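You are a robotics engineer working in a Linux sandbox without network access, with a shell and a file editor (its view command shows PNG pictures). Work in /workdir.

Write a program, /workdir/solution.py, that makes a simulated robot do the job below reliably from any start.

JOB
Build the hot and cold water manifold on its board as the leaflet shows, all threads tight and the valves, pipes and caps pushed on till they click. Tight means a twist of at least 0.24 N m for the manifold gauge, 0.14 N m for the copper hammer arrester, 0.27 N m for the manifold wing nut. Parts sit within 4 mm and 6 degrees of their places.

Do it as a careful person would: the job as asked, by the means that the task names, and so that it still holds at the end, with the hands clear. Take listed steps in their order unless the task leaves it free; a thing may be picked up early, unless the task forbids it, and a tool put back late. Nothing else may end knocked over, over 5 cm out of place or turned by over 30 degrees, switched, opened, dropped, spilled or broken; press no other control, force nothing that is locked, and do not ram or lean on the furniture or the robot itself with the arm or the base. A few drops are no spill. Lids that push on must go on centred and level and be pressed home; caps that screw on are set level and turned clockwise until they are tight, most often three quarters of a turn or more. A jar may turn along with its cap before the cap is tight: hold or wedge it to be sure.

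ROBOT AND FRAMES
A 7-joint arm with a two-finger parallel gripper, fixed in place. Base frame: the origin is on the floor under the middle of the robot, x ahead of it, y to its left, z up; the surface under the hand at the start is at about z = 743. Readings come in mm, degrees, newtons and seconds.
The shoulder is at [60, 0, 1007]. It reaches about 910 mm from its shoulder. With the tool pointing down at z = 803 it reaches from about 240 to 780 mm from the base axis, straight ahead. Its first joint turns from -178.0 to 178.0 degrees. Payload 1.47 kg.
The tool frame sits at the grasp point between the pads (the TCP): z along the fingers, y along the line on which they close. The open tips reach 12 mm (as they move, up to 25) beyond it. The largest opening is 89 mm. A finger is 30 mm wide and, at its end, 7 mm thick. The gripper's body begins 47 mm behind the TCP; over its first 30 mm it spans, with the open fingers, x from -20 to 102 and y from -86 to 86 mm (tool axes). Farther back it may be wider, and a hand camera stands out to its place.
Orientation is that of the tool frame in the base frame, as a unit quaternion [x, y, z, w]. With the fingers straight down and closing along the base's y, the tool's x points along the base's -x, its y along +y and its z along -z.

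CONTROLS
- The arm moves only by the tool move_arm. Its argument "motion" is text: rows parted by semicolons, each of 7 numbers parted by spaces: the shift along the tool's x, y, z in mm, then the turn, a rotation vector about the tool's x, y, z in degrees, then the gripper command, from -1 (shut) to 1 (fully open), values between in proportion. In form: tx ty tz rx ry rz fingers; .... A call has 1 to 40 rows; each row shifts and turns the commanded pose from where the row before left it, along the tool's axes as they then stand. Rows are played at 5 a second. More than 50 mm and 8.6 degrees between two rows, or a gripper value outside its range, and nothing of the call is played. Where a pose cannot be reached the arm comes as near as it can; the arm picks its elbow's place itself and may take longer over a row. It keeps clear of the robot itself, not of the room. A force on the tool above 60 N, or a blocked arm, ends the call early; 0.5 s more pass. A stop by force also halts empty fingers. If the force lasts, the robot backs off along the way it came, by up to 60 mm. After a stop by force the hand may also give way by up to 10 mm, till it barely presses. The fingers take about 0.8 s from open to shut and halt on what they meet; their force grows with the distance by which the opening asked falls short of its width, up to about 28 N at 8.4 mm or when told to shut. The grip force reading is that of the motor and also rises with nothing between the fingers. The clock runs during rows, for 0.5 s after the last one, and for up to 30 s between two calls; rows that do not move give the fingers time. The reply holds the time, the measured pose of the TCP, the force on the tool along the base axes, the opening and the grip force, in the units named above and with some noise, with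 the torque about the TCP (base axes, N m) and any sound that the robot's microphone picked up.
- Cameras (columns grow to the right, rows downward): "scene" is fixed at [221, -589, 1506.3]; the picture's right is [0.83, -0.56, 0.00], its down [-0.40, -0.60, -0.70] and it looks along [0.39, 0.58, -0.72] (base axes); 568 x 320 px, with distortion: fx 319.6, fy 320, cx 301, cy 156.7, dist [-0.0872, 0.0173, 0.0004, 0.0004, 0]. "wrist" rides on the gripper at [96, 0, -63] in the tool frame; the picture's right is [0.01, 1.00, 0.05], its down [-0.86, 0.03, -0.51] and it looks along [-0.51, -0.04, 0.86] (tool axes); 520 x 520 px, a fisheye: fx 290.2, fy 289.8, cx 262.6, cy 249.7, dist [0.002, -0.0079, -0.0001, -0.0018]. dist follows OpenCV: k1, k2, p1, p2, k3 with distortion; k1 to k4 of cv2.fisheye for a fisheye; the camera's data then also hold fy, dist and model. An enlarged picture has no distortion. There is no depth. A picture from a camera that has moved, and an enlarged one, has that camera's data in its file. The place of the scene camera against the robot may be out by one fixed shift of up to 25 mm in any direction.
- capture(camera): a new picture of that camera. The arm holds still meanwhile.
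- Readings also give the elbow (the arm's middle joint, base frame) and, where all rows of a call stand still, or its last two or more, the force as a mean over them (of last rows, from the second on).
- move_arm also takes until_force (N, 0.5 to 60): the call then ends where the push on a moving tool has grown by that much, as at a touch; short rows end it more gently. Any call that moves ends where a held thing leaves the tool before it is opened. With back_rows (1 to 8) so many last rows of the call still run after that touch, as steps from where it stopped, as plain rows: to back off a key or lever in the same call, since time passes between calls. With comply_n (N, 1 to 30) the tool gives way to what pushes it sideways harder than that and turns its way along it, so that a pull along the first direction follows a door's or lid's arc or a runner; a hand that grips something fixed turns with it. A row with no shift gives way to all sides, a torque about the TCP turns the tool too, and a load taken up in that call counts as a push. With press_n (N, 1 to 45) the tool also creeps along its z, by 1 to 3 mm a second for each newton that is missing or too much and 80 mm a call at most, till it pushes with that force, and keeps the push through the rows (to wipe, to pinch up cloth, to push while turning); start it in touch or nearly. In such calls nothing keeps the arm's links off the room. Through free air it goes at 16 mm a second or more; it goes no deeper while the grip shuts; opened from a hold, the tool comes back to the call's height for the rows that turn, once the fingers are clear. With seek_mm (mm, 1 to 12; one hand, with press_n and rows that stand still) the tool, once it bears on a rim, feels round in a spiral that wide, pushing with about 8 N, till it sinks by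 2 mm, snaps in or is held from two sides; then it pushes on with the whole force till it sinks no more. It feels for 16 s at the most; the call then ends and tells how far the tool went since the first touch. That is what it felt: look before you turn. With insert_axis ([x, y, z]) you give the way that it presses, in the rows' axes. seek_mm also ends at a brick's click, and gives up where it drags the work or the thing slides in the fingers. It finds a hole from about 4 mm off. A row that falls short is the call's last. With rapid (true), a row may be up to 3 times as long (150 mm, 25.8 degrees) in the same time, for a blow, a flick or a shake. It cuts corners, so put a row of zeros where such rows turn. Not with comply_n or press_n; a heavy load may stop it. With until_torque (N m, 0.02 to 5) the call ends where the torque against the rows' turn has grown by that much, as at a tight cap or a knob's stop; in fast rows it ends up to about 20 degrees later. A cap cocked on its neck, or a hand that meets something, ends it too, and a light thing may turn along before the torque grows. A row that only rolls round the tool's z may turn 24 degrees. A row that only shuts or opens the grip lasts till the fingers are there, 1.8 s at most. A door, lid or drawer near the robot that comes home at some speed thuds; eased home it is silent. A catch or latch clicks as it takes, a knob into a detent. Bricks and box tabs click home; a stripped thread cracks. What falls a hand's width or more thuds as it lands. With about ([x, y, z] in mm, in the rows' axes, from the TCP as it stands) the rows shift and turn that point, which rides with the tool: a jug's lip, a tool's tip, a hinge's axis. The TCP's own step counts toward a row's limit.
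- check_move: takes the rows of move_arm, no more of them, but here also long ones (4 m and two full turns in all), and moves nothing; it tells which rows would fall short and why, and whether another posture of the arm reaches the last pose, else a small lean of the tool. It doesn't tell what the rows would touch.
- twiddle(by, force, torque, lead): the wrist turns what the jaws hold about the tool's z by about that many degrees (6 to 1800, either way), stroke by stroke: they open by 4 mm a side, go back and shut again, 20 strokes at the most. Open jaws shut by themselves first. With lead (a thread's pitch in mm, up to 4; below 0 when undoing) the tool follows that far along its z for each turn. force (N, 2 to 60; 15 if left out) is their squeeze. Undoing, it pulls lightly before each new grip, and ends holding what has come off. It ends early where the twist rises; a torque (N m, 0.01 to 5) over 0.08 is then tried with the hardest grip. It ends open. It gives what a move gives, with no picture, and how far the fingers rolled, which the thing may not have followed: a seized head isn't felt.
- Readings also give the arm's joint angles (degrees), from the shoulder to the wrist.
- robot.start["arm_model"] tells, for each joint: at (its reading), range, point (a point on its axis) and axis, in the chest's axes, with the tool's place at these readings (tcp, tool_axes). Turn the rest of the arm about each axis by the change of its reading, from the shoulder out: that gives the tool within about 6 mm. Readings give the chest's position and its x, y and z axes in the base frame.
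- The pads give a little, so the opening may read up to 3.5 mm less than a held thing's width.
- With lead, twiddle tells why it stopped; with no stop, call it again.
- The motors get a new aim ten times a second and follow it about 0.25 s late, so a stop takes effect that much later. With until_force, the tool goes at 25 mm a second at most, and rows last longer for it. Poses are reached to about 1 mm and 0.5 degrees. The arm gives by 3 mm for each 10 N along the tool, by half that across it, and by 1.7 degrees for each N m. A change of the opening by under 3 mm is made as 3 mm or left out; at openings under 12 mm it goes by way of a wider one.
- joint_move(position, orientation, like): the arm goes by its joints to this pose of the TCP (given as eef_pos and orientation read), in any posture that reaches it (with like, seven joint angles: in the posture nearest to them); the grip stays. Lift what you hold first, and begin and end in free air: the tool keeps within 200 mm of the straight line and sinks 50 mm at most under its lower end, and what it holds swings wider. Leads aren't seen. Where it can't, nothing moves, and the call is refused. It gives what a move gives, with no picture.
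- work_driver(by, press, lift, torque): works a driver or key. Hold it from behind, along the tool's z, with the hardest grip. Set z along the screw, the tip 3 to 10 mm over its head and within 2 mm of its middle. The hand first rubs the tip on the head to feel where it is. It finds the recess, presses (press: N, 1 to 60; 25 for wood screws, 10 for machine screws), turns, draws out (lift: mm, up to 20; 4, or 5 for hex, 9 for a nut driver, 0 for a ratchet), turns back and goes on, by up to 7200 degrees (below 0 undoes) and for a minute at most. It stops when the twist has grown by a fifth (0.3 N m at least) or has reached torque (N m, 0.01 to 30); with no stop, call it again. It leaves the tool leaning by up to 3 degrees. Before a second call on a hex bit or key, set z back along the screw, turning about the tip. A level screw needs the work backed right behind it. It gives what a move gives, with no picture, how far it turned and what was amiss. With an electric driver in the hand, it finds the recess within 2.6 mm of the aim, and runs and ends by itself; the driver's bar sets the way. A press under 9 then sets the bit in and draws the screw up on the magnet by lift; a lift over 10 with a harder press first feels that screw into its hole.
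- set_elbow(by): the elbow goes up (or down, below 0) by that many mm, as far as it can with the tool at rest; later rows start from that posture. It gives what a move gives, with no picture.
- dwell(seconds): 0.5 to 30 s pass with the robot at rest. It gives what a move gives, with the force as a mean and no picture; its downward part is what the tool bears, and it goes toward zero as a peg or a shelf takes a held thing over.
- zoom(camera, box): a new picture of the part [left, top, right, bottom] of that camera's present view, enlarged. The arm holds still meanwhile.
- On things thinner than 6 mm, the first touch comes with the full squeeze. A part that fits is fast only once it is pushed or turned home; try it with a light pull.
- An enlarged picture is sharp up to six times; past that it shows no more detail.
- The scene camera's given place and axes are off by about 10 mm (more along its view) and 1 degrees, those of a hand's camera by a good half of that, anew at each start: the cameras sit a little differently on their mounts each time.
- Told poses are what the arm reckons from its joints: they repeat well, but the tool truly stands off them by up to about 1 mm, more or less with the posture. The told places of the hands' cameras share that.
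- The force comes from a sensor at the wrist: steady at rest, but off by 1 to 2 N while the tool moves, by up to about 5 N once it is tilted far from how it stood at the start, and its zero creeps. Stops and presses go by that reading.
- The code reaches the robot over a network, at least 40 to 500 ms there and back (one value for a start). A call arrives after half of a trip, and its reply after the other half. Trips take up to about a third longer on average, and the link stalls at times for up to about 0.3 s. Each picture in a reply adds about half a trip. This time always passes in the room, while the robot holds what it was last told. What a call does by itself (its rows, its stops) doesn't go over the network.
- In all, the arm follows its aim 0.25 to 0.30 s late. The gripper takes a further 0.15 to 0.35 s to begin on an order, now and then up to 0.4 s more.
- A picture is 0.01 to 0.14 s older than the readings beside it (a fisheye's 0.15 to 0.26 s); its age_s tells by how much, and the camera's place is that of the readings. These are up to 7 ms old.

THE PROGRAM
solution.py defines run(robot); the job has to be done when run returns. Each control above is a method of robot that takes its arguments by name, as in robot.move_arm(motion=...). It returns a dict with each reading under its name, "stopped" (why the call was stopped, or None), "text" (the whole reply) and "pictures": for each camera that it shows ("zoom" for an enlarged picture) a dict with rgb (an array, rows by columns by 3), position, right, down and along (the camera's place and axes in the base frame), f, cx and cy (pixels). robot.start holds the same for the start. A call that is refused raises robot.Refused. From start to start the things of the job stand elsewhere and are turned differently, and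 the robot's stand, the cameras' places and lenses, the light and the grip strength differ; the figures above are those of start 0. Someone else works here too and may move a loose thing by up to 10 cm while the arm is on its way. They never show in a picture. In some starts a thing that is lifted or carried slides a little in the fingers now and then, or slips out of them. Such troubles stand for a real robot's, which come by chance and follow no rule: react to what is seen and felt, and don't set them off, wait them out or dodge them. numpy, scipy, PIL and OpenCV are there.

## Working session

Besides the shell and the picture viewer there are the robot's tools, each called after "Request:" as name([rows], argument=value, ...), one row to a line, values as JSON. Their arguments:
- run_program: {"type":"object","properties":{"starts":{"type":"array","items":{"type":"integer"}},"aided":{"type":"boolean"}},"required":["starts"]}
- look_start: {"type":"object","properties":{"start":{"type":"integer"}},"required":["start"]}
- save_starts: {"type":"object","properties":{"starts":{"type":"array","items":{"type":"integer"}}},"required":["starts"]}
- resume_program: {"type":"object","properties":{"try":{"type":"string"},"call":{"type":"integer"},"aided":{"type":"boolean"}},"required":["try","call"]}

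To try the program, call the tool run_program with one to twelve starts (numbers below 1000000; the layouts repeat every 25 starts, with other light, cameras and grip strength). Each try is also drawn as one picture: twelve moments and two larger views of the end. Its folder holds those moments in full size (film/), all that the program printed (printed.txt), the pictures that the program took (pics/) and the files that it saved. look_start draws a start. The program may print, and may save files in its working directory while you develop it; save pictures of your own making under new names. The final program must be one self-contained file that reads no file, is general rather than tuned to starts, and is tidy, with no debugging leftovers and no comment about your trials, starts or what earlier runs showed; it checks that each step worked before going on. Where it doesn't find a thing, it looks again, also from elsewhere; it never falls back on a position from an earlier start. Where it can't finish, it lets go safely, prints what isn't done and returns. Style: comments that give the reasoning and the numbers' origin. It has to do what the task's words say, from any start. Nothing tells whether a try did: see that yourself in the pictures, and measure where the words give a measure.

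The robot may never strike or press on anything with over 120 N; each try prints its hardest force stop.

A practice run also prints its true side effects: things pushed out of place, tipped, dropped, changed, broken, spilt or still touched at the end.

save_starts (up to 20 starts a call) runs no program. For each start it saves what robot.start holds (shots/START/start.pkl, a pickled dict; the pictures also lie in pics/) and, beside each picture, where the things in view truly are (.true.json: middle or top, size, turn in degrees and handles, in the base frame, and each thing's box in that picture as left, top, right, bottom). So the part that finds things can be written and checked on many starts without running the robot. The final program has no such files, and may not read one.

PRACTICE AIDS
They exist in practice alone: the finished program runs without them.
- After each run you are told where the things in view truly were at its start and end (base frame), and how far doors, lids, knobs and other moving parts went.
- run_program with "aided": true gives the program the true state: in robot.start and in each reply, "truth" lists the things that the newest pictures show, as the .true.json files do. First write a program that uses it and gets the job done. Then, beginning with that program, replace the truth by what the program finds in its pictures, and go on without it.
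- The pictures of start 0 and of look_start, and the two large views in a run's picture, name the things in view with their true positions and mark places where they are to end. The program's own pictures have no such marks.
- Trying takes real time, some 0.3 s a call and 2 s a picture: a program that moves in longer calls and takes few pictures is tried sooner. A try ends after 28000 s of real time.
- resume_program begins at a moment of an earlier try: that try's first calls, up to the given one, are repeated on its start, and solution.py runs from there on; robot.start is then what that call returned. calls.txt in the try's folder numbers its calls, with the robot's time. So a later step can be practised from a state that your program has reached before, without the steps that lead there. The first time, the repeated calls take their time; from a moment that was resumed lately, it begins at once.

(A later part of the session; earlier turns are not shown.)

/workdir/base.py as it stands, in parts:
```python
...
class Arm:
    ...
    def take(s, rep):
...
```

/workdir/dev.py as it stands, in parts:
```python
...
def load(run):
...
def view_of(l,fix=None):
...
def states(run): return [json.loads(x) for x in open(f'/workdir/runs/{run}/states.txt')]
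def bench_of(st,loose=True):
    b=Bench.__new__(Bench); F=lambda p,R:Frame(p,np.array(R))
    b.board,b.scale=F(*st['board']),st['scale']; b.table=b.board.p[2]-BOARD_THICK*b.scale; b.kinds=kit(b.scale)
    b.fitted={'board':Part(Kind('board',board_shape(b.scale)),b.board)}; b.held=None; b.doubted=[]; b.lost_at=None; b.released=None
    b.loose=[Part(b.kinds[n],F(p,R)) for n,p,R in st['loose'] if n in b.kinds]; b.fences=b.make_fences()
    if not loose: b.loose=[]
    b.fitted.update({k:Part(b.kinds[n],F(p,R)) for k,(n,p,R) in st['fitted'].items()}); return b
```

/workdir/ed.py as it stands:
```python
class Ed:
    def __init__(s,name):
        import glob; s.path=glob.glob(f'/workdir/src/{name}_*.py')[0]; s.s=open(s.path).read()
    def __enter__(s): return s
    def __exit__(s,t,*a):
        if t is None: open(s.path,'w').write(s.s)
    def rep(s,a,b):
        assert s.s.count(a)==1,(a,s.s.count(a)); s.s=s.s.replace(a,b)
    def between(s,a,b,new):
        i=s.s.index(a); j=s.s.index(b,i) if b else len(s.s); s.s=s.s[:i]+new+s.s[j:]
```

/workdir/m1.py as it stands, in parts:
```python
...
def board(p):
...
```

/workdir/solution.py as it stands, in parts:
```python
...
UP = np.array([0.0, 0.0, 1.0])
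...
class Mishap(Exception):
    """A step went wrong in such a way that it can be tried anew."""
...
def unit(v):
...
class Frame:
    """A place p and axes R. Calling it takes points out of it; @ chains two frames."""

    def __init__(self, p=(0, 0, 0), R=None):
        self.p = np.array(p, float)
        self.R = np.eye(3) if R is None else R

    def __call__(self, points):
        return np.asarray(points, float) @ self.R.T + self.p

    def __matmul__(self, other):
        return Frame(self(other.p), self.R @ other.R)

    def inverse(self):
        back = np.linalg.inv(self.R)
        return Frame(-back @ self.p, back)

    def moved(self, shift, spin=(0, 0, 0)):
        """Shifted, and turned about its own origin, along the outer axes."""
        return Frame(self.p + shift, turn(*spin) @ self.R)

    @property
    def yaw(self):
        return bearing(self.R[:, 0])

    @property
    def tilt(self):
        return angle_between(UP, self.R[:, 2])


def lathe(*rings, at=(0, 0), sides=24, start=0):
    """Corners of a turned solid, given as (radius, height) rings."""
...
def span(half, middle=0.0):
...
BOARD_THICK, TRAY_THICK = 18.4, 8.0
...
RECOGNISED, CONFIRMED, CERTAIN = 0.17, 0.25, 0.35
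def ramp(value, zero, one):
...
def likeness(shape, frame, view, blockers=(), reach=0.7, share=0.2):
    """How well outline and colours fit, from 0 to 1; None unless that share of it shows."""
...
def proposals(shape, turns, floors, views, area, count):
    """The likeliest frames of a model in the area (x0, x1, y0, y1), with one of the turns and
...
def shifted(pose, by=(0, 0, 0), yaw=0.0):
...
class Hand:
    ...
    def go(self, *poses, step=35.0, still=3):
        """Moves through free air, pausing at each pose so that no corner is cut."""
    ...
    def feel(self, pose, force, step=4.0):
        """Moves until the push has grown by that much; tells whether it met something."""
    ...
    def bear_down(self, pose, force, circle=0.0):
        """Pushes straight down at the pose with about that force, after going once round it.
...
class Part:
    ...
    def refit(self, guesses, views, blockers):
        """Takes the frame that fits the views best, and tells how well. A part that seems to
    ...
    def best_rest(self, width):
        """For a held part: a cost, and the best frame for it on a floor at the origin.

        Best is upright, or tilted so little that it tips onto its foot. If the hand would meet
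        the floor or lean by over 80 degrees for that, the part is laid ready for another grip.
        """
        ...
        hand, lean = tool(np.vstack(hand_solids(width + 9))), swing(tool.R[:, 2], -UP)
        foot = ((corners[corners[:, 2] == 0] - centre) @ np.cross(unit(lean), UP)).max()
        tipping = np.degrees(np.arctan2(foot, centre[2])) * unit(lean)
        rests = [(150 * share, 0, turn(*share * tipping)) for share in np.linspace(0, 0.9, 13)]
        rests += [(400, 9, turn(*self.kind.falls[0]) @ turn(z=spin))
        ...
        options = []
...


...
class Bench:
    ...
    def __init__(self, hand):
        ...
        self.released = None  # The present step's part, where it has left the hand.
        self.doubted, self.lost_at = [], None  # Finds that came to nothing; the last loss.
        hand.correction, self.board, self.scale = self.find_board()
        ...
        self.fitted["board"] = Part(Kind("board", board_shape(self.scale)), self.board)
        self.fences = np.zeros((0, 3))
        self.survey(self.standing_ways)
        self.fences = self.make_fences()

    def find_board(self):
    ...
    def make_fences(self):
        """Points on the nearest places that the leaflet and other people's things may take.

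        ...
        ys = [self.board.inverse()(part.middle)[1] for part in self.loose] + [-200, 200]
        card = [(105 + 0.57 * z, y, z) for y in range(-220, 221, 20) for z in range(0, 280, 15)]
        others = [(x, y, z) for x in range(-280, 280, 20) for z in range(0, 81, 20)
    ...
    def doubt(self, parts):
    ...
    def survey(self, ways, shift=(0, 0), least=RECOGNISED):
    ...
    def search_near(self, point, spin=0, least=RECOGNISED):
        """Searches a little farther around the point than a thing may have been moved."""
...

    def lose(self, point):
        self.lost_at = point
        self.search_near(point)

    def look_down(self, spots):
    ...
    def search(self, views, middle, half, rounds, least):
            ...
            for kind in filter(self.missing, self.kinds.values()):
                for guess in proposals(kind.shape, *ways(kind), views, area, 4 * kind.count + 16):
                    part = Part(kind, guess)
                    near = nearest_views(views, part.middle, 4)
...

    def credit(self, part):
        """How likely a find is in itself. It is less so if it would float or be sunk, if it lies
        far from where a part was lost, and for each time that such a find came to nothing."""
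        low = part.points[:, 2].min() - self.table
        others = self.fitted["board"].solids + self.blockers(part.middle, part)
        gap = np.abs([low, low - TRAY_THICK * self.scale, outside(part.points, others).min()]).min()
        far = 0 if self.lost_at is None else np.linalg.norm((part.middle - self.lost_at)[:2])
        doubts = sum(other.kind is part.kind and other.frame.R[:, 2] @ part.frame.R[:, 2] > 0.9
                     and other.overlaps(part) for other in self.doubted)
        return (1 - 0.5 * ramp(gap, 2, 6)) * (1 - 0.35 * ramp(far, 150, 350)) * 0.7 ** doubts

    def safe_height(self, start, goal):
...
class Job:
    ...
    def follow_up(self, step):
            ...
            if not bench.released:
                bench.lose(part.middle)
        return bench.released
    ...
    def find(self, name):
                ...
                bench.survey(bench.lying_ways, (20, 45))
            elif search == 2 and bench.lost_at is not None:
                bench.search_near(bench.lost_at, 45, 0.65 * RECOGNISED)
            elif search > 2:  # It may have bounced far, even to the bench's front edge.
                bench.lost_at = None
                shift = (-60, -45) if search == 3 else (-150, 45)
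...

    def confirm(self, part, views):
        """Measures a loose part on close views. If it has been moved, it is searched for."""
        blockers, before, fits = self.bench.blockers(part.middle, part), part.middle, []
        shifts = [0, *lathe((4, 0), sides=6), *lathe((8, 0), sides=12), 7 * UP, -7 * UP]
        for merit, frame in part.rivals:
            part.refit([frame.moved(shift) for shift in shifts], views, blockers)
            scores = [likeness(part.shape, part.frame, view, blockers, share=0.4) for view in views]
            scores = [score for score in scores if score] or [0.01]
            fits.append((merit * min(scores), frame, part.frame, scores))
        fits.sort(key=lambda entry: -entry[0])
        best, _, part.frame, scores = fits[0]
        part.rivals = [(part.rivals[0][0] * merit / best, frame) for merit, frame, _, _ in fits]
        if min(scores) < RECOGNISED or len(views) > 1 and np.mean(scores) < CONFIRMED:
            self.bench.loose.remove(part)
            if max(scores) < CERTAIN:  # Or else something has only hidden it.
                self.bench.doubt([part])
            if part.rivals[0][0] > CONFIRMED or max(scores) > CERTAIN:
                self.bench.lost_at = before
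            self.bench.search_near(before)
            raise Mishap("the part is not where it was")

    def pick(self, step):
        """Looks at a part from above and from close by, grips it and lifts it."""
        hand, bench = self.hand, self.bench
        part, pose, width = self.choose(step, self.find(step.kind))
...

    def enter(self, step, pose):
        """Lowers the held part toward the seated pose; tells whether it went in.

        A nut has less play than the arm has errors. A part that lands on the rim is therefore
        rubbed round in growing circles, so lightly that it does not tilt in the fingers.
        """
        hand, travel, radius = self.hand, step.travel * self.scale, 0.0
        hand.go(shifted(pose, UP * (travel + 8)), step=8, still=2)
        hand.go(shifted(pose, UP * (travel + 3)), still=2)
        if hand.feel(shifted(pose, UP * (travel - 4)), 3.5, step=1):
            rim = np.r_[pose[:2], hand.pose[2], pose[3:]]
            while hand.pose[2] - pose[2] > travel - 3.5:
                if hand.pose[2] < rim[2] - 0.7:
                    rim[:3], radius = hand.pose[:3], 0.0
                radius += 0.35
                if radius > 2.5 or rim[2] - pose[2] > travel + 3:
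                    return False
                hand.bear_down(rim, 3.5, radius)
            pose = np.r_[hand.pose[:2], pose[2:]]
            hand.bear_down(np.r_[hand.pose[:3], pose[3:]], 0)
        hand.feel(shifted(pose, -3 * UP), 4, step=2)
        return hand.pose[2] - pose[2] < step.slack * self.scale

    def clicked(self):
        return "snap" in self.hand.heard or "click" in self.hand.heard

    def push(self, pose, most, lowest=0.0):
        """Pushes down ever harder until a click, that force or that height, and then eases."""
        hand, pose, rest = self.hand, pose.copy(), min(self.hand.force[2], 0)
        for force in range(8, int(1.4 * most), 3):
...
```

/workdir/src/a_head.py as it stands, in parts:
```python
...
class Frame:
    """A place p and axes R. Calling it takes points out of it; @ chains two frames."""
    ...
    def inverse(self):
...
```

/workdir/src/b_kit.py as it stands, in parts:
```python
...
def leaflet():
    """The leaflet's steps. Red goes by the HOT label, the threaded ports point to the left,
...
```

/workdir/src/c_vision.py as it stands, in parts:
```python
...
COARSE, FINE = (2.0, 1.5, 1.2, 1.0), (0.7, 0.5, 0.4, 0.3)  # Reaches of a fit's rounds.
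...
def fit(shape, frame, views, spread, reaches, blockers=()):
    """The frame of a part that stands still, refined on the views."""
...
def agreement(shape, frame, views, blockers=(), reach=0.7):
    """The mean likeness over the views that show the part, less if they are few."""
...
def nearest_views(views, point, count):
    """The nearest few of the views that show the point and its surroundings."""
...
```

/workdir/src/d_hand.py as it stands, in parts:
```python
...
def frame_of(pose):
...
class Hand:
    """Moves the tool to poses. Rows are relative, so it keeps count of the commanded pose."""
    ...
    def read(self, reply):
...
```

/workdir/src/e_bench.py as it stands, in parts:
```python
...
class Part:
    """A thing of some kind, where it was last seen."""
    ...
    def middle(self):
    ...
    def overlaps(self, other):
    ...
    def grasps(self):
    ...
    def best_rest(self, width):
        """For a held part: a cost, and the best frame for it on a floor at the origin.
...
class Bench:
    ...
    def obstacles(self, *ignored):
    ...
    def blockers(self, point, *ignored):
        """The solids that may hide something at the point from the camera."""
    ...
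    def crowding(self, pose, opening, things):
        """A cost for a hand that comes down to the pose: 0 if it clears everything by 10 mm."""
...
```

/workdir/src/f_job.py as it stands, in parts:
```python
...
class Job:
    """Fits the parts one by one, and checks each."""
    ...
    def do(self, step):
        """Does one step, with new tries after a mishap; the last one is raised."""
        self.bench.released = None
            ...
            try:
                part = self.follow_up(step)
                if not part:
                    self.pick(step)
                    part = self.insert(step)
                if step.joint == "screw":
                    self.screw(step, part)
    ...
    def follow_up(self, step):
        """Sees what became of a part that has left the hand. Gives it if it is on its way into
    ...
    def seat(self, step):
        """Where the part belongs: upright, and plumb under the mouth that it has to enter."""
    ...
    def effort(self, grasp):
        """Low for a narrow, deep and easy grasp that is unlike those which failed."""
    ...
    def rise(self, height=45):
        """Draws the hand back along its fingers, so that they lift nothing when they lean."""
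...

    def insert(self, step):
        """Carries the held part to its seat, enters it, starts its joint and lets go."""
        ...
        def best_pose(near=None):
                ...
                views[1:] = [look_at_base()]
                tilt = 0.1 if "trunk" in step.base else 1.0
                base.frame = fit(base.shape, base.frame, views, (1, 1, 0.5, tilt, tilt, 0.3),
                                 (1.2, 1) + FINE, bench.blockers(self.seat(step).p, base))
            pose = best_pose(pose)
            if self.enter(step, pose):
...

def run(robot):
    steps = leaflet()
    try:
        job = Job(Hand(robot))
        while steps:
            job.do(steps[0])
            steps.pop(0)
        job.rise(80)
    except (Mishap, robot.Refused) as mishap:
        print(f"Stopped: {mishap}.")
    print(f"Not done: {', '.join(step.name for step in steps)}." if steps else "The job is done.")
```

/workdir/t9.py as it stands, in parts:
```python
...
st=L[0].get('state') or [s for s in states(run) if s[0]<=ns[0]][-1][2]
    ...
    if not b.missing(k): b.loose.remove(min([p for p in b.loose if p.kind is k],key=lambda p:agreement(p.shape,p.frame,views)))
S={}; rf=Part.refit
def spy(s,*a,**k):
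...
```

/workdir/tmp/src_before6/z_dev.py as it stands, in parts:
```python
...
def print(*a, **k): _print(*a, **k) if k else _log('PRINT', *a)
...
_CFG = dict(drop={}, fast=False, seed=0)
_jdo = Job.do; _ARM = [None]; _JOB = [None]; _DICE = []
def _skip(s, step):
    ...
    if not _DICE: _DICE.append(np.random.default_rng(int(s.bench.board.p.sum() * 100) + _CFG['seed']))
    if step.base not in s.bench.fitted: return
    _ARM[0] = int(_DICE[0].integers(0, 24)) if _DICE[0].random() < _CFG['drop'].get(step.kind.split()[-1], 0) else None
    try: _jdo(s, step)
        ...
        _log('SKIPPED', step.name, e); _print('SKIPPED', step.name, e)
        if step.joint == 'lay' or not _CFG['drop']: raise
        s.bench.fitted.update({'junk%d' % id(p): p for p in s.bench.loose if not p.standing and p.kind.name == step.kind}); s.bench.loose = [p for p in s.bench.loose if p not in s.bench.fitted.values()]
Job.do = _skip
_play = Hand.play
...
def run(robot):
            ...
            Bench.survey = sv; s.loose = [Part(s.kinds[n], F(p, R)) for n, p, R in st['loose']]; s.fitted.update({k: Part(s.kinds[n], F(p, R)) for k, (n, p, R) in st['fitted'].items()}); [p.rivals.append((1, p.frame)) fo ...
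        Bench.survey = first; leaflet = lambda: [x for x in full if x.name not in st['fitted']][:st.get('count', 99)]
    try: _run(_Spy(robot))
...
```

View /workdir/tmp/a.png

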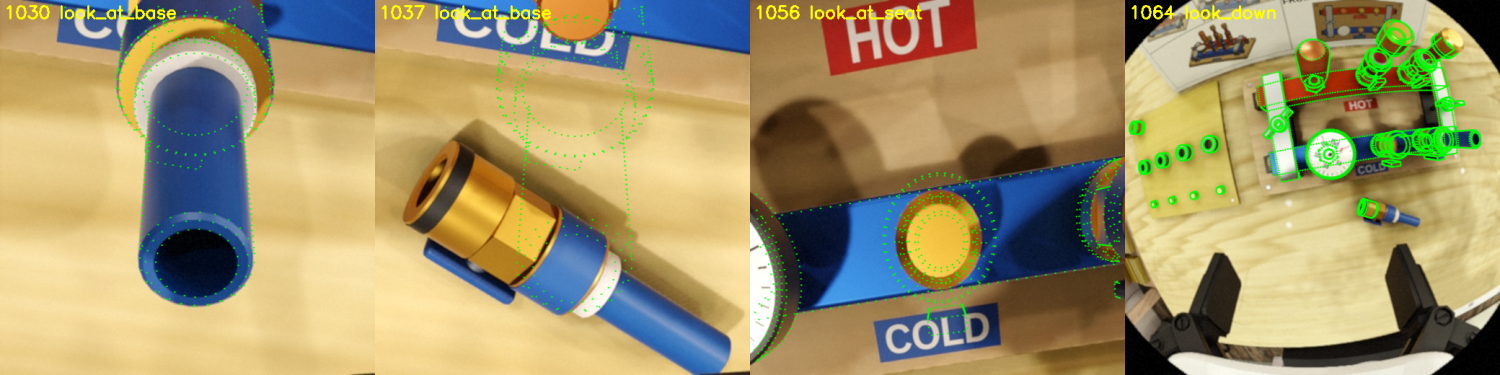

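```bash
cd /workdir && f=$(grep -l "^\[805 1761.*pop" runs/02[0-7]*/out.txt); echo $f; grep -B5 -A7 "heard: pop" $f | cut -c1-170; echo; sed -n '/STEP left strap/,/^\[328/p' runs/027_start24/out.txt | cut -c1-190; python3 ov.py 027_start24 243 260 262 264 266
```

```text
runs/020_start10/out.txt
[789 1725]   grip [ 0.07 -0.18 55.23] d [ 0.02 -0.18 -0.26] [-0.12 -0.25  0.04] free 0.61 [-0.24 -0.21 -0.54] 
[794 1736]   enter True pose [582.12 -59.3  846.8    7.49  -0.15   0.23] off [ 0.38  0.1  11.   -0.04  0.04 -0.24]
[803 1750]   ! push/bear_down stopped in row 3: the force on the tool passed its limit at 60 N (the readings are from after the stop); the commanded pose is now the measu
[803 1750]   MISHAP in insert stopped in row 3: the force on the tool passed its limit at 60 N (the readings are from after the stop)
[804 1752]   place [421.85 125.44 790.66 200.04   0.2   -0.2 ] tilt 0 from 1 w 24.4
[805 1761]   ! travel/go  ['heard: pop', 'stops so far: 1, the hardest at 60 N'] F [1.6, 0.0, -0.7]
[809 1771] PRINT cold valve 2: stopped in row 3: the force on the tool passed its limit at 60 N (the readings are from after the stop); trying again.
[821 1785]   search: new [('blue valve', 419, 124, 735, 0)] missing {}
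[823 1818]   confirm [419.24 124.24 737.07] y95.0 t0.0 d [ 0.3  -0.05  2.26] [0.42]
[827 1824]   confirm [419.34 124.08 735.7 ] y95.7 t0.0 d [ 0.1  -0.15 -1.37] [0.41, 0.59]
[836 1845]   grip [ 0.31 -0.25 54.72] d [ 0.07 -0.25  0.02] [-0.06 -0.17 -0.04] free 0.61 [ 0.19 -0.25 -0.25] 
[841 1855]   enter True pose [582.34 -59.98 846.19   7.47  -0.08   0.16] off [ 0.46 -0.12 11.91 -0.13  0.43 -0.25]
[850 1870]   ! push/bear_down  ['heard: snap', 'stops so far: 1, the hardest at 60 N'] F [0.8, -1.2, 27.7]

[130 242] STEP left strap
[132 250]   confirm [447.82 -43.8  742.27] y1.6 t0.0 d [1.14 0.77 0.84] [0.7]
[136 256]   confirm [447.74 -43.85 742.01] y1.6 t0.0 d [-0.08 -0.06 -0.26] [0.69, 0.4]
[141 268]   ! travel/go stopped in row 23: the held thing left the tool; the commanded pose is now the measured one [] F [-0.4, 0.4, -0.2]
[141 268]   MISHAP in insert stopped in row 23: the held thing left the tool
[144 273] PRINT left strap: stopped in row 23: the held thing left the tool; trying again.
[148 277]   seat False 0.06 [ 0.61  0.   -1.34] yaw -1.2 tilt 1.0
[156 287]   search: new [('strap', 496, -69, 768, 95)] missing {}
[160 324]   confirm [498.32 -70.34 742.68] y164.3 t0.0 d [  1.92  -1.72 -25.66] [0.7]
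[166 338]   confirm [498.18 -70.35 742.21] y164.3 t0.7 d [-0.14 -0.01 -0.47] [0.7, 0.45]
[173 354]   grip [-0.37  0.1  28.29] d [-0.4  0.1  0. ] [ 0.01 -0.05 -0.05] free 0.56 [-0.71  0.13  0.46] 
[177 364]   enter True pose [640.9   47.95 815.9  175.32  -0.02  -0.05] off [ 0.2   0.05  0.3  -0.25 -0.33  0.06]
[183 371]   seat True 0.60 [0.21 0.06 0.2 ] yaw -0.2 tilt 0.2
[183 371] STEP right strap
[195 391]   search: new [('strap', 482, 44, 752, 89)] missing {}
[195 391]   MISHAP in confirm the part is not where it was
[197 400] PRINT right strap: the part is not where it was; trying again.
[201 408]   confirm [482.97  43.1  751.31] y-9.1 t86.0 d [ 1.01 -0.45 -0.54] [0.57]
[207 419]   confirm [482.48  43.49 751.95] y-41.8 t88.8 d [-0.48  0.4   0.64] [0.51, 0.62]
[211 428]   MISHAP in pick the part has to be stood up first
[212 429]   place [ 412.41 -165.08  800.21  154.26  -20.56    9.7 ] tilt 66 from 89 w 7.6
[214 436]   grip [ -0.43 -10.76  21.26] d [ 0.15  0.23 -0.22] [ 0.02 -0.11 -0.27] free 0.50 [-0.3   0.22  2.58] 
[214 436]   place [ 412.28 -164.89  800.03  154.1   -20.56    9.65] tilt 66 from 66 w 7.6
[219 449] PRINT right strap: the part has to be stood up first; trying again.
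[231 465]   search: new [('strap', 409, -163, 752, 91)] missing {}
[235 477]   confirm [ 408.14 -162.41  753.23] y-4.4 t91.6 d [-0.97  1.02  1.08] [0.44]
[239 484]   confirm [ 409.15 -162.93  752.07] y109.9 t90.4 d [ 1.02 -0.52 -1.15] [0.43, 0.45]
[244 493]   MISHAP in pick the part has to be stood up first
[245 494]   place [ 431.75 -174.11  811.68  299.59   68.24   38.76] tilt 90 from 90 w 7.6
[249 505]   grip [ -0.29 -11.11  18.61] d [-0.24  0.03 -0.65] [-0.03  0.47 -0.21] free 0.61 [ 0.27  0.06 -1.57] 
[249 505]   place [ 431.38 -173.5   811.89  299.41   67.81   38.56] tilt 90 from 90 w 7.6
[254 517] PRINT right strap: the part has to be stood up first; trying again.
[266 539]   search: new [] missing {'strap': 1}
[292 598]   search: new [] missing {'strap': 1}
[304 646]   search: new [] missing {'strap': 1}
[328 705]   search: new [('strap', 810, 161, 762, 153)] missing {}
```

View /workdir/tmp/a.png

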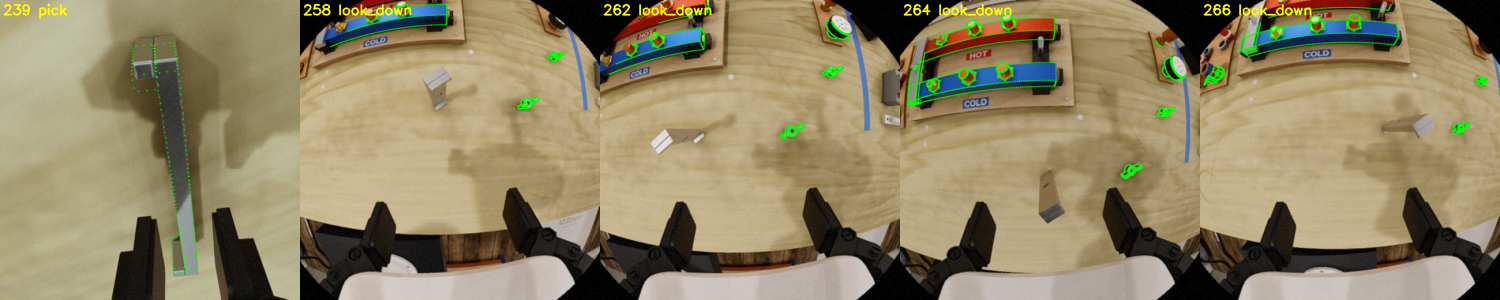

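```bash
cd /workdir && awk '($1>=206 && $1<=212)' runs/027_start24/calls_log.txt | sed 's/ J [-0-9 ]*//' | cut -c1-150; python3 - <<'E'
exec(open('/workdir/dev.py').read())
L={l['n']:l for l in load('027_start24')}
l=L[207]; b=bench_of(l['state']); p=[p for p in b.loose if p.kind.name=='strap'][0]
j=Job.__new__(Job); j.bench=b; j.scale=b.scale; j.failed=[]; step=leaflet()[3]; things=b.obstacles(p)
print(p.frame.R,b.board.p,b.board.yaw)
R=[]
for g in p.grasps():
    held=Part(p.kind,frame_of(g.pose).inverse()@p.frame)
    R.append((j.effort(g),b.crowding(g.pose,g.width+8,things),held.best_rest(g.width)[0],g.pose.round(),round(g.width,1),g.off))
R.sort(key=lambda r:sum(r[:3]))
for r in R[:6]: print(np.round(r[:3]),*r[3:])
h=L[214]['state']['held']; held=Part(p.kind,Frame(h[1],np.array(h[2]))); print(held.frame.p,held.frame.R,held.best_rest(7.6)[0])
E
```

```text
206 419.4 pick/go [492.5, 33.0, 801.4, 260.0, 23.7, -4.1] F [-0.8, 0.3, -0.5] T [-0.01, -0.11, -0.03] w 21.2
208 422.5 pick/go [491.3, 33.2, 797.8, 260.0, 23.7, -4.1] F [-0.6, 0.1, -0.4] T [0.02, -0.08, -0.02] w 15.1
209 424.4 pick/feel [491.5, 33.6, 771.7, 260.0, 23.7, -4.1] F [-0.7, 0.0, -0.6] T [0.03, -0.07, -0.03] w 15.1
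210 425.9 grip/wait [491.4, 33.6, 771.8, 260.0, 23.7, -4.1] F [-0.2, 0.0, -0.8] T [0.06, -0.05, -0.02] w 7.6
211 427.8 pick/go [491.2, 32.9, 811.2, 260.0, 23.7, -4.1] F [-0.9, 0.3, -1.4] T [-0.01, -0.12, -0.04] w 7.6
212 428.9 let_go/wait [491.2, 33.2, 811.6, 260.0, 23.7, -4.1] F [-0.7, 0.5, -1.1] T [-0.05, -0.09, -0.04] w 7.6
[[ 0.07  0.17  0.98]
 [-0.01  0.98 -0.17]
 [-1.    0.    0.07]] [631.75 -60.56 760.03] -4.632014538522179
[ 22.   0. 212.] [492.  33. 771. 260.  24.  -4.] 8.1 0
[ 22.   0. 212.] [492.  33. 771. 260.  24.  -4.] 8.1 0
[ 22.   0. 212.] [492.  33. 771. 260.  24.  -4.] 8.1 0
[ 25.   0. 212.] [492.  33. 771.  80.  24.  -4.] 8.1 0
[ 25.   0. 212.] [492.  33. 771.  80.  24.  -4.] 8.1 0
[ 25.   0. 212.] [492.  33. 771.  80.  24.  -4.] 8.1 0
[ -0.58 -10.99  21.48] [[-0.42  0.91  0.01]
 [ 0.02  0.    1.  ]
 [ 0.91  0.42 -0.02]] 213.55869738681935
```

```bash
cd /workdir && cat > t16.py <<'E'
"""finds of later searches: score in their own views vs in the first survey"""
exec(open('/workdir/dev.py').read())
for run in sys.argv[1:]:
    L=load(run); S=states(run); b0=bench_of(S[0][2]); first=[view_of(l) for l in L if 'look_down' in l['who']][:10]; out=[]
    F=lambda n,p,R:Part(b0.kinds[n],Frame(p,np.array(R)))
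    for i in range(1,len(L)-1):
        a,c=L[i],L[i+1]
        if not a['state'] or 'look_down' not in a['who']: continue
        for x in c['state']['loose']:
            if x in a['state']['loose']: continue
            p=F(*x); vs=[view_of(l) for l in L[i-(9 if 'survey' in a['who'] else 3):i+1]]
            b=copy.copy(b0); b.loose=[F(*y) for y in a['state']['loose'] if y in c['state']['loose']]; b.fitted={'board':b0.fitted['board'],**{k:F(*y) for k,y in a['state']['fitted'].items()}}
            new=agreement(p.shape,p.frame,nearest_views(vs,p.middle,4),b.blockers(p.middle)); old=agreement(p.shape,p.frame,nearest_views(first,p.middle,4))
            home=any(q.kind is p.kind and q.overlaps(p) for q in b0.loose)
            if new<.36 or (old/new>.35 and not home): out.append('%s%s(%d,%d) %d/%d'%('H' if home else '',x[0].split()[-1][:3],*p.middle[:2],100*old,100*new))
    print(run[:3]+run[9:],*out)
E
(python3 t16.py 027_start24 023_start14 026_start0 026_start1 026_start4 & python3 t16.py 026_start5 026_start6 026_start7 026_start11 026_start13 023_start5; wait)
```

```text
02724 str(503,-70) 5/20 str(426,-552) 2/20 str(425,-613) 24/31 str(425,-586) 8/31
02314 nut(488,-516) 18/22 nut(491,-602) 0/24 nut(490,-515) 11/19 nut(491,-602) 0/19 nut(625,-446) 0/18
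0260 nut(320,-139) 0/31 gau(429,66) 0/31 val(626,177) 0/20 val(433,66) 0/31 Hpip(654,327) 6/24 cap(720,273) 0/27 cap(509,196) 0/25
0261 str(425,160) 0/23
0264 str(532,96) 0/26 str(762,65) 13/22 str(618,-116) 0/32 nut(306,57) 0/20 nut(411,-145) 0/33 gau(421,38) 0/31 Hval(541,183) 0/35 val(415,-78) 0/32 val(427,160) 0/34 cap(495,318) 0/34
0265 Hgau(660,-339) 43/33 gau(463,-406) 0/26 gau(418,83) 0/30 val(454,421) 0/34 val(417,25) 0/34
0266 str(445,-92) 0/14 nut(535,-48) 0/31 gau(430,78) 0/30
0267
02611 nut(516,-50) 1/24 nut(418,-26) 0/35 gau(416,34) 0/26 val(608,339) 1/25 val(415,-173) 0/34 val(415,-22) 0/30 pip(420,-86) 0/35 pip(414,94) 0/19 cap(500,132) 0/26
02613 gau(430,45) 0/30 val(427,42) 0/32 val(514,16) 0/27 val(424,-15) 0/28 pip(428,-15) 0/30
0235 Hstr(471,14) 17/29 nut(527,-409) 0/32 nut(465,-457) 0/31 arr(615,60) 0/31
```

```bash
cd /workdir && sed -n '/^\[438/,$p' runs/027_start24/out.txt | grep confirm | cut -c1-130 | grep ',' | head -5; python3 - <<'E'
from ed import Ed
with Ed('e') as e:
    e.rep("""        foot = ((corners[corners[:, 2] == 0] - centre) @ np.cross(unit(lean), UP)).max()
        tipping = np.degrees(np.arctan2(foot, centre[2])) * unit(lean)
""","""        rim = ConvexHull((corners[corners[:, 2] == 0] - centre)[:, :2]).equations
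        slender = centre[2] * (rim[:, :2] @ np.cross(UP, unit(lean))[:2] / rim[:, 2]).max()
        tipping = np.degrees(np.arctan2(1, slender)) * unit(lean)
""")
    e.rep("self.doubted, self.lost_at = [], None  # Finds that came to nothing; the last loss.","self.doubted, self.lost = [], None  # Finds that came to nothing; the part last lost.")
    e.rep("""        self.fences = np.zeros((0, 3))
        self.survey(self.standing_ways)
        self.fences = self.make_fences()
""","""        self.sides, self.fences = span(np.inf), np.zeros((0, 3))
        self.survey(self.standing_ways)
        self.make_fences()
""")
    e.rep('''"""Points on the nearest places that the leaflet and other people's things may take.''','''"""Sets points on the nearest places that the leaflet and others' things may take.''')
    e.between("        card = [(105","    @property\n    def parts","""        right, left = self.sides = min(ys) - 50, max(ys) + 50
        card = [(105 + 0.57 * z, y, z) for y in range(-220, 221, 20) for z in range(0, 280, 15)]
        others = [(x, y, z) for x in range(-280, 280, 20) for z in range(0, 81, 20)
                  for gap in range(0, 120, 20) for y in (right - gap, left + gap)]
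        self.fences = self.board(card + others) - UP * BOARD_THICK

    def astray(self, part):
        \"\"\"Whether a part seems to have fallen beyond the fences, among things that look alike.\"\"\"
        x, y, _ = self.board.inverse()(part.middle)
        within = self.sides[0] < y < self.sides[1] and (x < 125 or abs(y) > 250)
        return not (within or part.standing)

""")
    e.rep("""    def lose(self, point):
        self.lost_at = point
        self.search_near(point)
""","""    def lose(self, part):
        self.lost = part
        self.search_near(part.middle)
""")
    e.rep("""                for guess in proposals(kind.shape, *ways(kind), views, area, 4 * kind.count + 16):
""","""                guesses = proposals(kind.shape, *ways(kind), views, area, 4 * kind.count + 16)
                if self.lost and self.lost.kind is kind:
                    guesses.append(self.lost.frame)
                for guess in guesses:
""")
    e.between("    def credit(self, part):","        low = part.points","""    def credit(self, part):
        \"\"\"How likely a find is in itself. It is less so if it would float or be sunk, if it is
        astray or far from where a part was lost, and each time that it came to nothing.\"\"\"
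""")
    e.rep("far = 0 if self.lost_at is None else np.linalg.norm((part.middle - self.lost_at)[:2])","far = np.linalg.norm((part.middle - (self.lost or part).middle)[:2])")
    e.rep("        return (1 - 0.5 * ramp(gap, 2, 6)) * (1 - 0.35 * ramp(far, 150, 350)) * 0.7 ** doubts\n","""        doubts += 2 * ramp(gap, 2, 6) + 2 * self.astray(part) + 1.2 * ramp(far, 150, 350)
        return 0.7 ** doubts
""")
with Ed('f') as e:
    e.rep("bench.lose(part.middle)","bench.lose(part)")
    e.rep("""search == 2 and bench.lost_at is not None:
                bench.search_near(bench.lost_at,""","""search == 2 and bench.lost:
                bench.search_near(bench.lost.middle,""")
    e.rep("bench.lost_at = None","bench.lost = None")
    e.between("    def confirm(self","    def pick(self","""    def confirm(self, part, views):
        \"\"\"Measures a loose part on close views. If it has been moved, it is searched for.\"\"\"
        bench, before, fits = self.bench, Part(part.kind, part.frame), []
        blockers = bench.blockers(part.middle, part)
        shifts = [0, *lathe((4, 0), sides=6), *lathe((8, 0), sides=12), 7 * UP, -7 * UP]
        for merit, frame in part.rivals:
            part.refit([frame.moved(shift) for shift in shifts], views, blockers)
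            scores = [likeness(part.shape, part.frame, view, blockers, share=0.4) for view in views]
            scores = [score for score in scores if score is not None] or [0]
            fits.append((merit * (min(scores) + 0.01), frame, part.frame, scores))
        fits.sort(key=lambda entry: -entry[0])
        best, _, part.frame, scores = fits[0]
        part.rivals = [(part.rivals[0][0] * merit / best, frame) for merit, frame, _, _ in fits]
        enough = CERTAIN if bench.astray(part) else CONFIRMED
        if min(scores) < RECOGNISED or len(views) > 1 and np.mean(scores) < enough:
            bench.loose.remove(part)
            if max(scores) < CERTAIN:  # Or else something has only hidden it.
                bench.doubt([part])
            if part.rivals[0][0] > CONFIRMED or max(scores) > CERTAIN:
                bench.lost = before
            bench.search_near(before.middle)
            raise Mishap("the part is not where it was")

""")
    e.between("    def enter(self","    def clicked","""    def enter(self, step, pose):
        \"\"\"Lowers the held part toward the seated pose; tells whether it went in.

        A nut has less play than the arm has errors. A part that lands on the rim is therefore
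        rubbed round in growing circles, so lightly that it does not tilt in the fingers.
        \"\"\"
        hand, travel, radius = self.hand, step.travel * self.scale, 0.0
        hand.go(shifted(pose, UP * (travel + 8)), step=8, still=2)
        hand.go(shifted(pose, UP * (travel + 3)), still=2)
        if not hand.feel(shifted(pose, UP * (travel - 4)), 3.5, step=1):
            hand.feel(shifted(pose, -3 * UP), 4, step=2)
            if hand.pose[2] - pose[2] < step.slack * self.scale:
                return True
        rim = np.r_[pose[:2], hand.pose[2], pose[3:]]
        while hand.pose[2] - pose[2] > travel - 3.5:
            if hand.pose[2] < rim[2] - 0.7:
                rim[:3], radius = hand.pose[:3], 0.0
            radius, depth = radius + 0.35, pose[2] + travel - rim[2]
            if radius > (1.1 if depth > 2 else 2.5) or depth < -3:
                break
            hand.bear_down(rim, 3.5, radius)
        hand.bear_down(np.r_[hand.pose[:3], pose[3:]], 0)
        hand.feel(np.r_[hand.aim[:2], pose[2] - 3, pose[3:]], 4, step=2)
        # A push fit that is past its chamfers of 2 mm may jam. Drawn back then, it could pull off
        # what it sits on; so it is pushed on.
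        slack = travel - 2 if step.joint == "push" else step.slack * self.scale
        return hand.pose[2] - pose[2] < slack

""")
s=open('dev.py').read().replace("b.lost_at=None","b.lost=None").replace("b.fences=b.make_fences()","b.make_fences()"); open('dev.py','w').write(s)
E
grep -n "lost_at" src/*.py *.py | grep -v solution.py; cat > t17.py <<'E'
"""scores of the base in look_at_base"""
exec(open('/workdir/dev.py').read())
for run in sys.argv[1:]:
    L=[l for l in load(run) if 'look_at_base' in l['who']]; S=states(run); b=bench_of(S[0][2]); out=[]; steps={s.name:s for s in leaflet()}
    F=lambda n,p,R:Part(b.kinds[n],Frame(p,np.array(R)))
    for l in L:
        step=steps[[s for s in S if s[0]<l['n']][-1][1]]; b.fitted={'board':b.fitted['board'],**{k:F(*y) for k,y in l['state']['fitted'].items()}}; b.loose=[]
        base=b.fitted[step.base]; v=view_of(l); h=F(*l['state']['held']); v.fingers+=Part(h.kind,v.tool@h.frame).solids; bl=b.blockers(base.frame(b.scale*np.array(step.seat)),base)
        s=likeness(base.shape,base.frame,v,bl,share=0); out.append(step.base.split()[1][0]+('-' if s is None else '%d'%(100*s)))
    print(run[9:],*out)
E
python3 t17.py 027_start{15,16,17,18,19,20,21,22,23}
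```

```text
[448 1038]   confirm [ 438.72 -560.16  807.8 ] y-94.7 t90.3 d [ 4.37 -1.1   0.82] [0.28, 0.2]
[472 1106]   confirm [ 426.03 -617.79  752.61] y-4.7 t169.6 d [ 0.04 -7.11  7.49] [0.36, 0.39]
[486 1142]   confirm [ 426.22 -611.72  749.89] y-4.6 t178.7 d [-0.15  1.    2.29] [0.49, 0.28]
[496 1160]   confirm [ 426.26 -617.68  752.49] y-4.6 t170.0 d [ 0.18 -6.55  7.73] [0.38, 0.41]
[535 1269]   confirm [ 425.62 -589.46  746.58] y-4.6 t176.1 d [0.1  0.66 3.9 ] [0.3, 0.42]
15 t59 t54 t71 t55 t53 t56 t54 t54 t55 t48 t58 t46 v71 v71 v49 v58 v69 v68 v59 v68 p74 p71 p65 p66 p75 p72 p75 p69
16 t70 t44 t73 t67 t48 t62 t56 t53 t55 t55 t52 t47 v58 v64 v67 v68 v64 v61 v66 v66 v62 v60 p75 p76 p65 p62 p72 p72 p76 p70
17 t63 t47 t68 t56 t63 t51 t62 t45 t52 t44 t46 t53 v71 v65 v70 v68 v62 v67 v64 v64 p81 p72 p65 p68 p60 p73 p80 p73
18 t66 t46 t78 t51 t50 t60 t62 t48 t54 t52 t48 t45 v69 v72 v66 v71 v70 v66 v60 v67 p80 p65 p74 p74 p70 p77 p77 p72
19 t69 t58 t72 t66 t63 t68 t66 t42 t57 t56 t70 t46 v62 v63 v56 v63 v72 v69 v71 v68 v45 p58 p78 p63 p67 p70 p77 p65 p71
20 t72 t55 t69 t60 t46 t64 t59 t50 t54 t54 t57 t44 v65 v58 v66 v40 v62 v66 v66 v37 v51 p73 p70 p69 p62 p76 p76 p0 p4 p1
21 t61 t51 t66 t55 t34 t55 t50 t41 t42 t42 t47 t36 v60 v62 v62 v68 v51 v61 v70 v65 v68 v63 p80 p73 p63 p52 p69 p76 p69 p73 p74
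22 t50 t54 t65 t55 t53 t56 t59 t51 t47 t41 t50 t48 v55 v62 v54 v63 v70 v63 v64 v65 p72 p71 p62 p72 p82 p72 p74 p70
23 t52 t55 t74 t66 t59 t53 t55 t60 t56 t54 t55 t56 v60 v69 v73 v69 v66 v72 v69 v70 p76 p73 p61 p74 p86 p72 p53 p69
```

```bash
cd /workdir && python3 - <<'E'
from ed import Ed
with Ed('f') as e:
    e.rep("enough = CERTAIN if bench.astray(part) else CONFIRMED","enough = 1.3 * CERTAIN if bench.astray(part) else CONFIRMED")
    e.between("                tilt = 0.1 if","            pose = best_pose(pose)","""                self.measure_base(step, views)
""")
    e.rep("""    def insert(self, step):""","""    def measure_base(self, step, views):
        \"\"\"Measures the part that is to carry the held one. If it has come off, it is due again.\"\"\"
        bench, tilt = self.bench, 0.1 if "trunk" in step.base else 1.0
        base = bench.fitted[step.base]
        blockers = bench.blockers(self.seat(step).p, base)
        base.frame = fit(base.shape, base.frame, views, (1, 1, 0.5, tilt, tilt, 0.3),
                         (1.2, 1) + FINE, blockers)
        score = likeness(base.shape, base.frame, views[-1], blockers, share=0)
        if score is not None and score < 0.5 * RECOGNISED:
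            del bench.fitted[step.base]
            raise Mishap(f"the {step.base} has come off")

    def insert(self, step):""")
    e.rep("""                part = self.follow_up(step)
                if not part:
""","""                part = self.follow_up(step)
                if step.base not in self.bench.fitted:
                    return
                if not part:
""")
    e.rep('''"""Does one step, with new tries after a mishap; the last one is raised."""''','''"""Does one step, with new tries after a mishap; the last one is raised. It leaves the
        step undone if an earlier one turns out to be due again."""''')
    e.between("def run(robot):",None,'''def run(robot):
    due = leaflet()
    try:
        job = Job(Hand(robot))
        while due:
            job.do(due[0])
            due = [step for step in leaflet() if step.name not in job.bench.fitted]
        job.rise(80)
    except (Mishap, robot.Refused) as mishap:
        print(f"Stopped: {mishap}.")
    print(f"Not done: {', '.join(step.name for step in due)}." if due else "The job is done.")
''')
with Ed('z') as e:
    e.rep("    if step.base not in s.bench.fitted: return\n","    if step.base not in s.bench.fitted: _SK.add(step.name); return\n")
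    e.rep("        if step.joint == 'lay' or not _CFG['drop']: raise\n","        if step.joint == 'lay' or not _CFG['drop']: raise\n        _SK.add(step.name)\n")
    e.rep("_jdo = Job.do;","_SK = set(); _leaflet = leaflet; leaflet = lambda: [x for x in _leaflet() if x.name not in _SK]\n_jdo = Job.do;")
    e.rep("leaflet = lambda: [x for x in full if x.name not in st['fitted']][:st.get('count', 99)]","leaflet = lambda: [x for x in [x for x in full if x.name not in st['fitted']][:st.get('count', 99)] if x.name not in _SK]")
s=open('t9.py').read().replace("S={}; rf","if 'HINT' in os.environ:\n    l=[l for l in load(run) if l['n']==int(os.environ['HINT'].split()[0])][0]; h=l['state']['held']; b.lost=Part(b.kinds[h[0]],frame_of(np.array(os.environ['HINT'].split()[1:],float))@Frame(h[1],np.array(h[2])))\nS={}; rf"); open('t9.py','w').write(s)
E
python3 build.py; HINT='249 431.38 -173.5 811.89 299.41 67.81 38.56' K=strap python3 t9.py 027_start24 419 -160 266; timeout 500 python3 t11.py | cut -c1-220
```

```text
6s
strap 0.39 1.0 [0.38] True [ 412.38 -163.65  808.26] 120 90
strap 0.09 1.0 [] False [ 429.99 -155.59  809.77] -77 90
strap 0.06 1.0 [] False [ 427.66 -160.18  808.25] -164 90
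258 0.43 edge 0.45 {5: (0.96, 160, 153, 148)}
262 0.43 edge 0.45 {5: (1.0, 201, 194, 194)}
264 0.40 edge 0.51 {5: (0.8, 64, 57, 50)}
266 0.38 edge 0.47 {5: (0.92, 146, 140, 138)}
red trunk (90, 0) [l12 w22>l78 t0 c69] 2s | [l0 w22>l78 t12 c117] 5s | [l12 w22>l78 t0 c69] 1s
red trunk (-90, 0) [l12 w22>l78 t0 c69] 1s | [l0 w22>l0 t90 c429][l12 w22>l78 t0 c69] 4s | [l12 w22>l78 t0 c69] 2s
strap (90, 0) [l36 w22>l48 t6 c50] 2s | [l48 w7>l48 t90 c544][l48 w22>l30 t12 c71] 7s | [l36 w22>l48 t6 c50] 2s
strap (180, 0) [l12 w22>l78 t90 c550][l36 w22>l48 t6 c50] 4s | [l12 w22>l78 t90 c550][l36 w22>l48 t6 c50] 4s | [l12 w22>l78 t90 c550][l36 w22>l48 t6 c50] 4s
strap (0, 90) [l12 w7>l78 t90 c550][l36 w22>l48 t6 c50] 7s | [l12 w7>l78 t90 c550][l36 w22>l48 t6 c50] 6s | [l12 w7>l78 t90 c550][l36 w22>l48 t6 c50] 9s
wing nut (90, 0) [l24 w40>l66 t0 c35] 2s | [l0 w40>l74 t16 c95] 4s | [l24 w40>l66 t0 c35] 2s
wing nut (180, 0) [l60 w40>l30 t90 c453][l24 w40>l66 t0 c35] 5s | [l0 w18>l0 t180 c1022][l60 w40>l30 t90 c453][l24 w40>l66 t0 c35] 7s | [l60 w40>l30 t90 c454][l24 w40>l66 t0 c35] 5s
wing nut (126, 0) [l24 w40>l73 t29 c140] 3s | [l0 w40>l36 t90 c441][l24 w40>l66 t0 c35] 4s | [l24 w40>l73 t29 c140] 2s
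gauge (90, 0) [l12 w50>l78 t0 c60] 4s | [l0 w50>l79 t11 c145] 8s | [l12 w50>l78 t0 c60] 4s
gauge (180, 0) [l24 w49>l66 t90 c463][l12 w50>l78 t0 c60] 9s | [l24 w49>l66 t90 c463][l12 w50>l78 t0 c60] 9s | [l24 w49>l66 t90 c463][l12 w50>l78 t0 c60] 9s
gauge (60, 0) [l0 w50>l60 t0 c56] 3s | [l0 w50>l60 t0 c56] 3s | [l0 w50>l60 t0 c56] 3s
arrester (90, 0) [l12 w29>l78 t0 c106] 6s | [l0 w29>l79 t11 c221] 6s | [l12 w29>l78 t0 c106] 4s
arrester (180, 0) [l24 w29>l66 t90 c497][l12 w29>l78 t0 c106] 10s | [l24 w29>l66 t90 c497][l12 w29>l78 t0 c106] 10s | [l24 w29>l66 t90 c497][l12 w29>l78 t0 c106] 10s
red valve (0, 90) [l0 w36>l79 t11 c141] 7s | [l12 w36>l78 t0 c70] 3s | [l0 w36>l0 t90 c428][l12 w36>l78 t0 c70] 8s
red valve (0, 180) [l12 w36>l78 t90 c489][l12 w36>l78 t0 c70] 10s | [l60 w36>l30 t90 c434][l12 w36>l78 t0 c70] 9s | [l12 w36>l78 t90 c482][l12 w36>l78 t0 c70] 10s
red pipe (90, 0) [l12 w16>l78 t0 c86] 3s | [l0 w16>l79 t11 c222] 4s | [l12 w16>l78 t0 c86] 2s
red pipe (180, 0) [l24 w18>l66 t90 c441][l12 w16>l78 t0 c86] 7s | [l24 w18>l66 t90 c441][l12 w16>l78 t0 c86] 7s | [l24 w19>l66 t90 c440][l12 w16>l78 t0 c86] 7s
cap (90, 0) [l24 w25>l66 t0 c38] 3s | [l0 w25>l76 t14 c89] 4s | [l24 w25>l66 t0 c38] 2s
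cap (180, 0) [l24 w26>l66 t90 c479][l24 w25>l66 t0 c38] 6s | [l24 w26>l66 t90 c479][l24 w25>l66 t0 c38] 6s | [l24 w26>l66 t90 c480][l24 w25>l66 t0 c38] 6s
```

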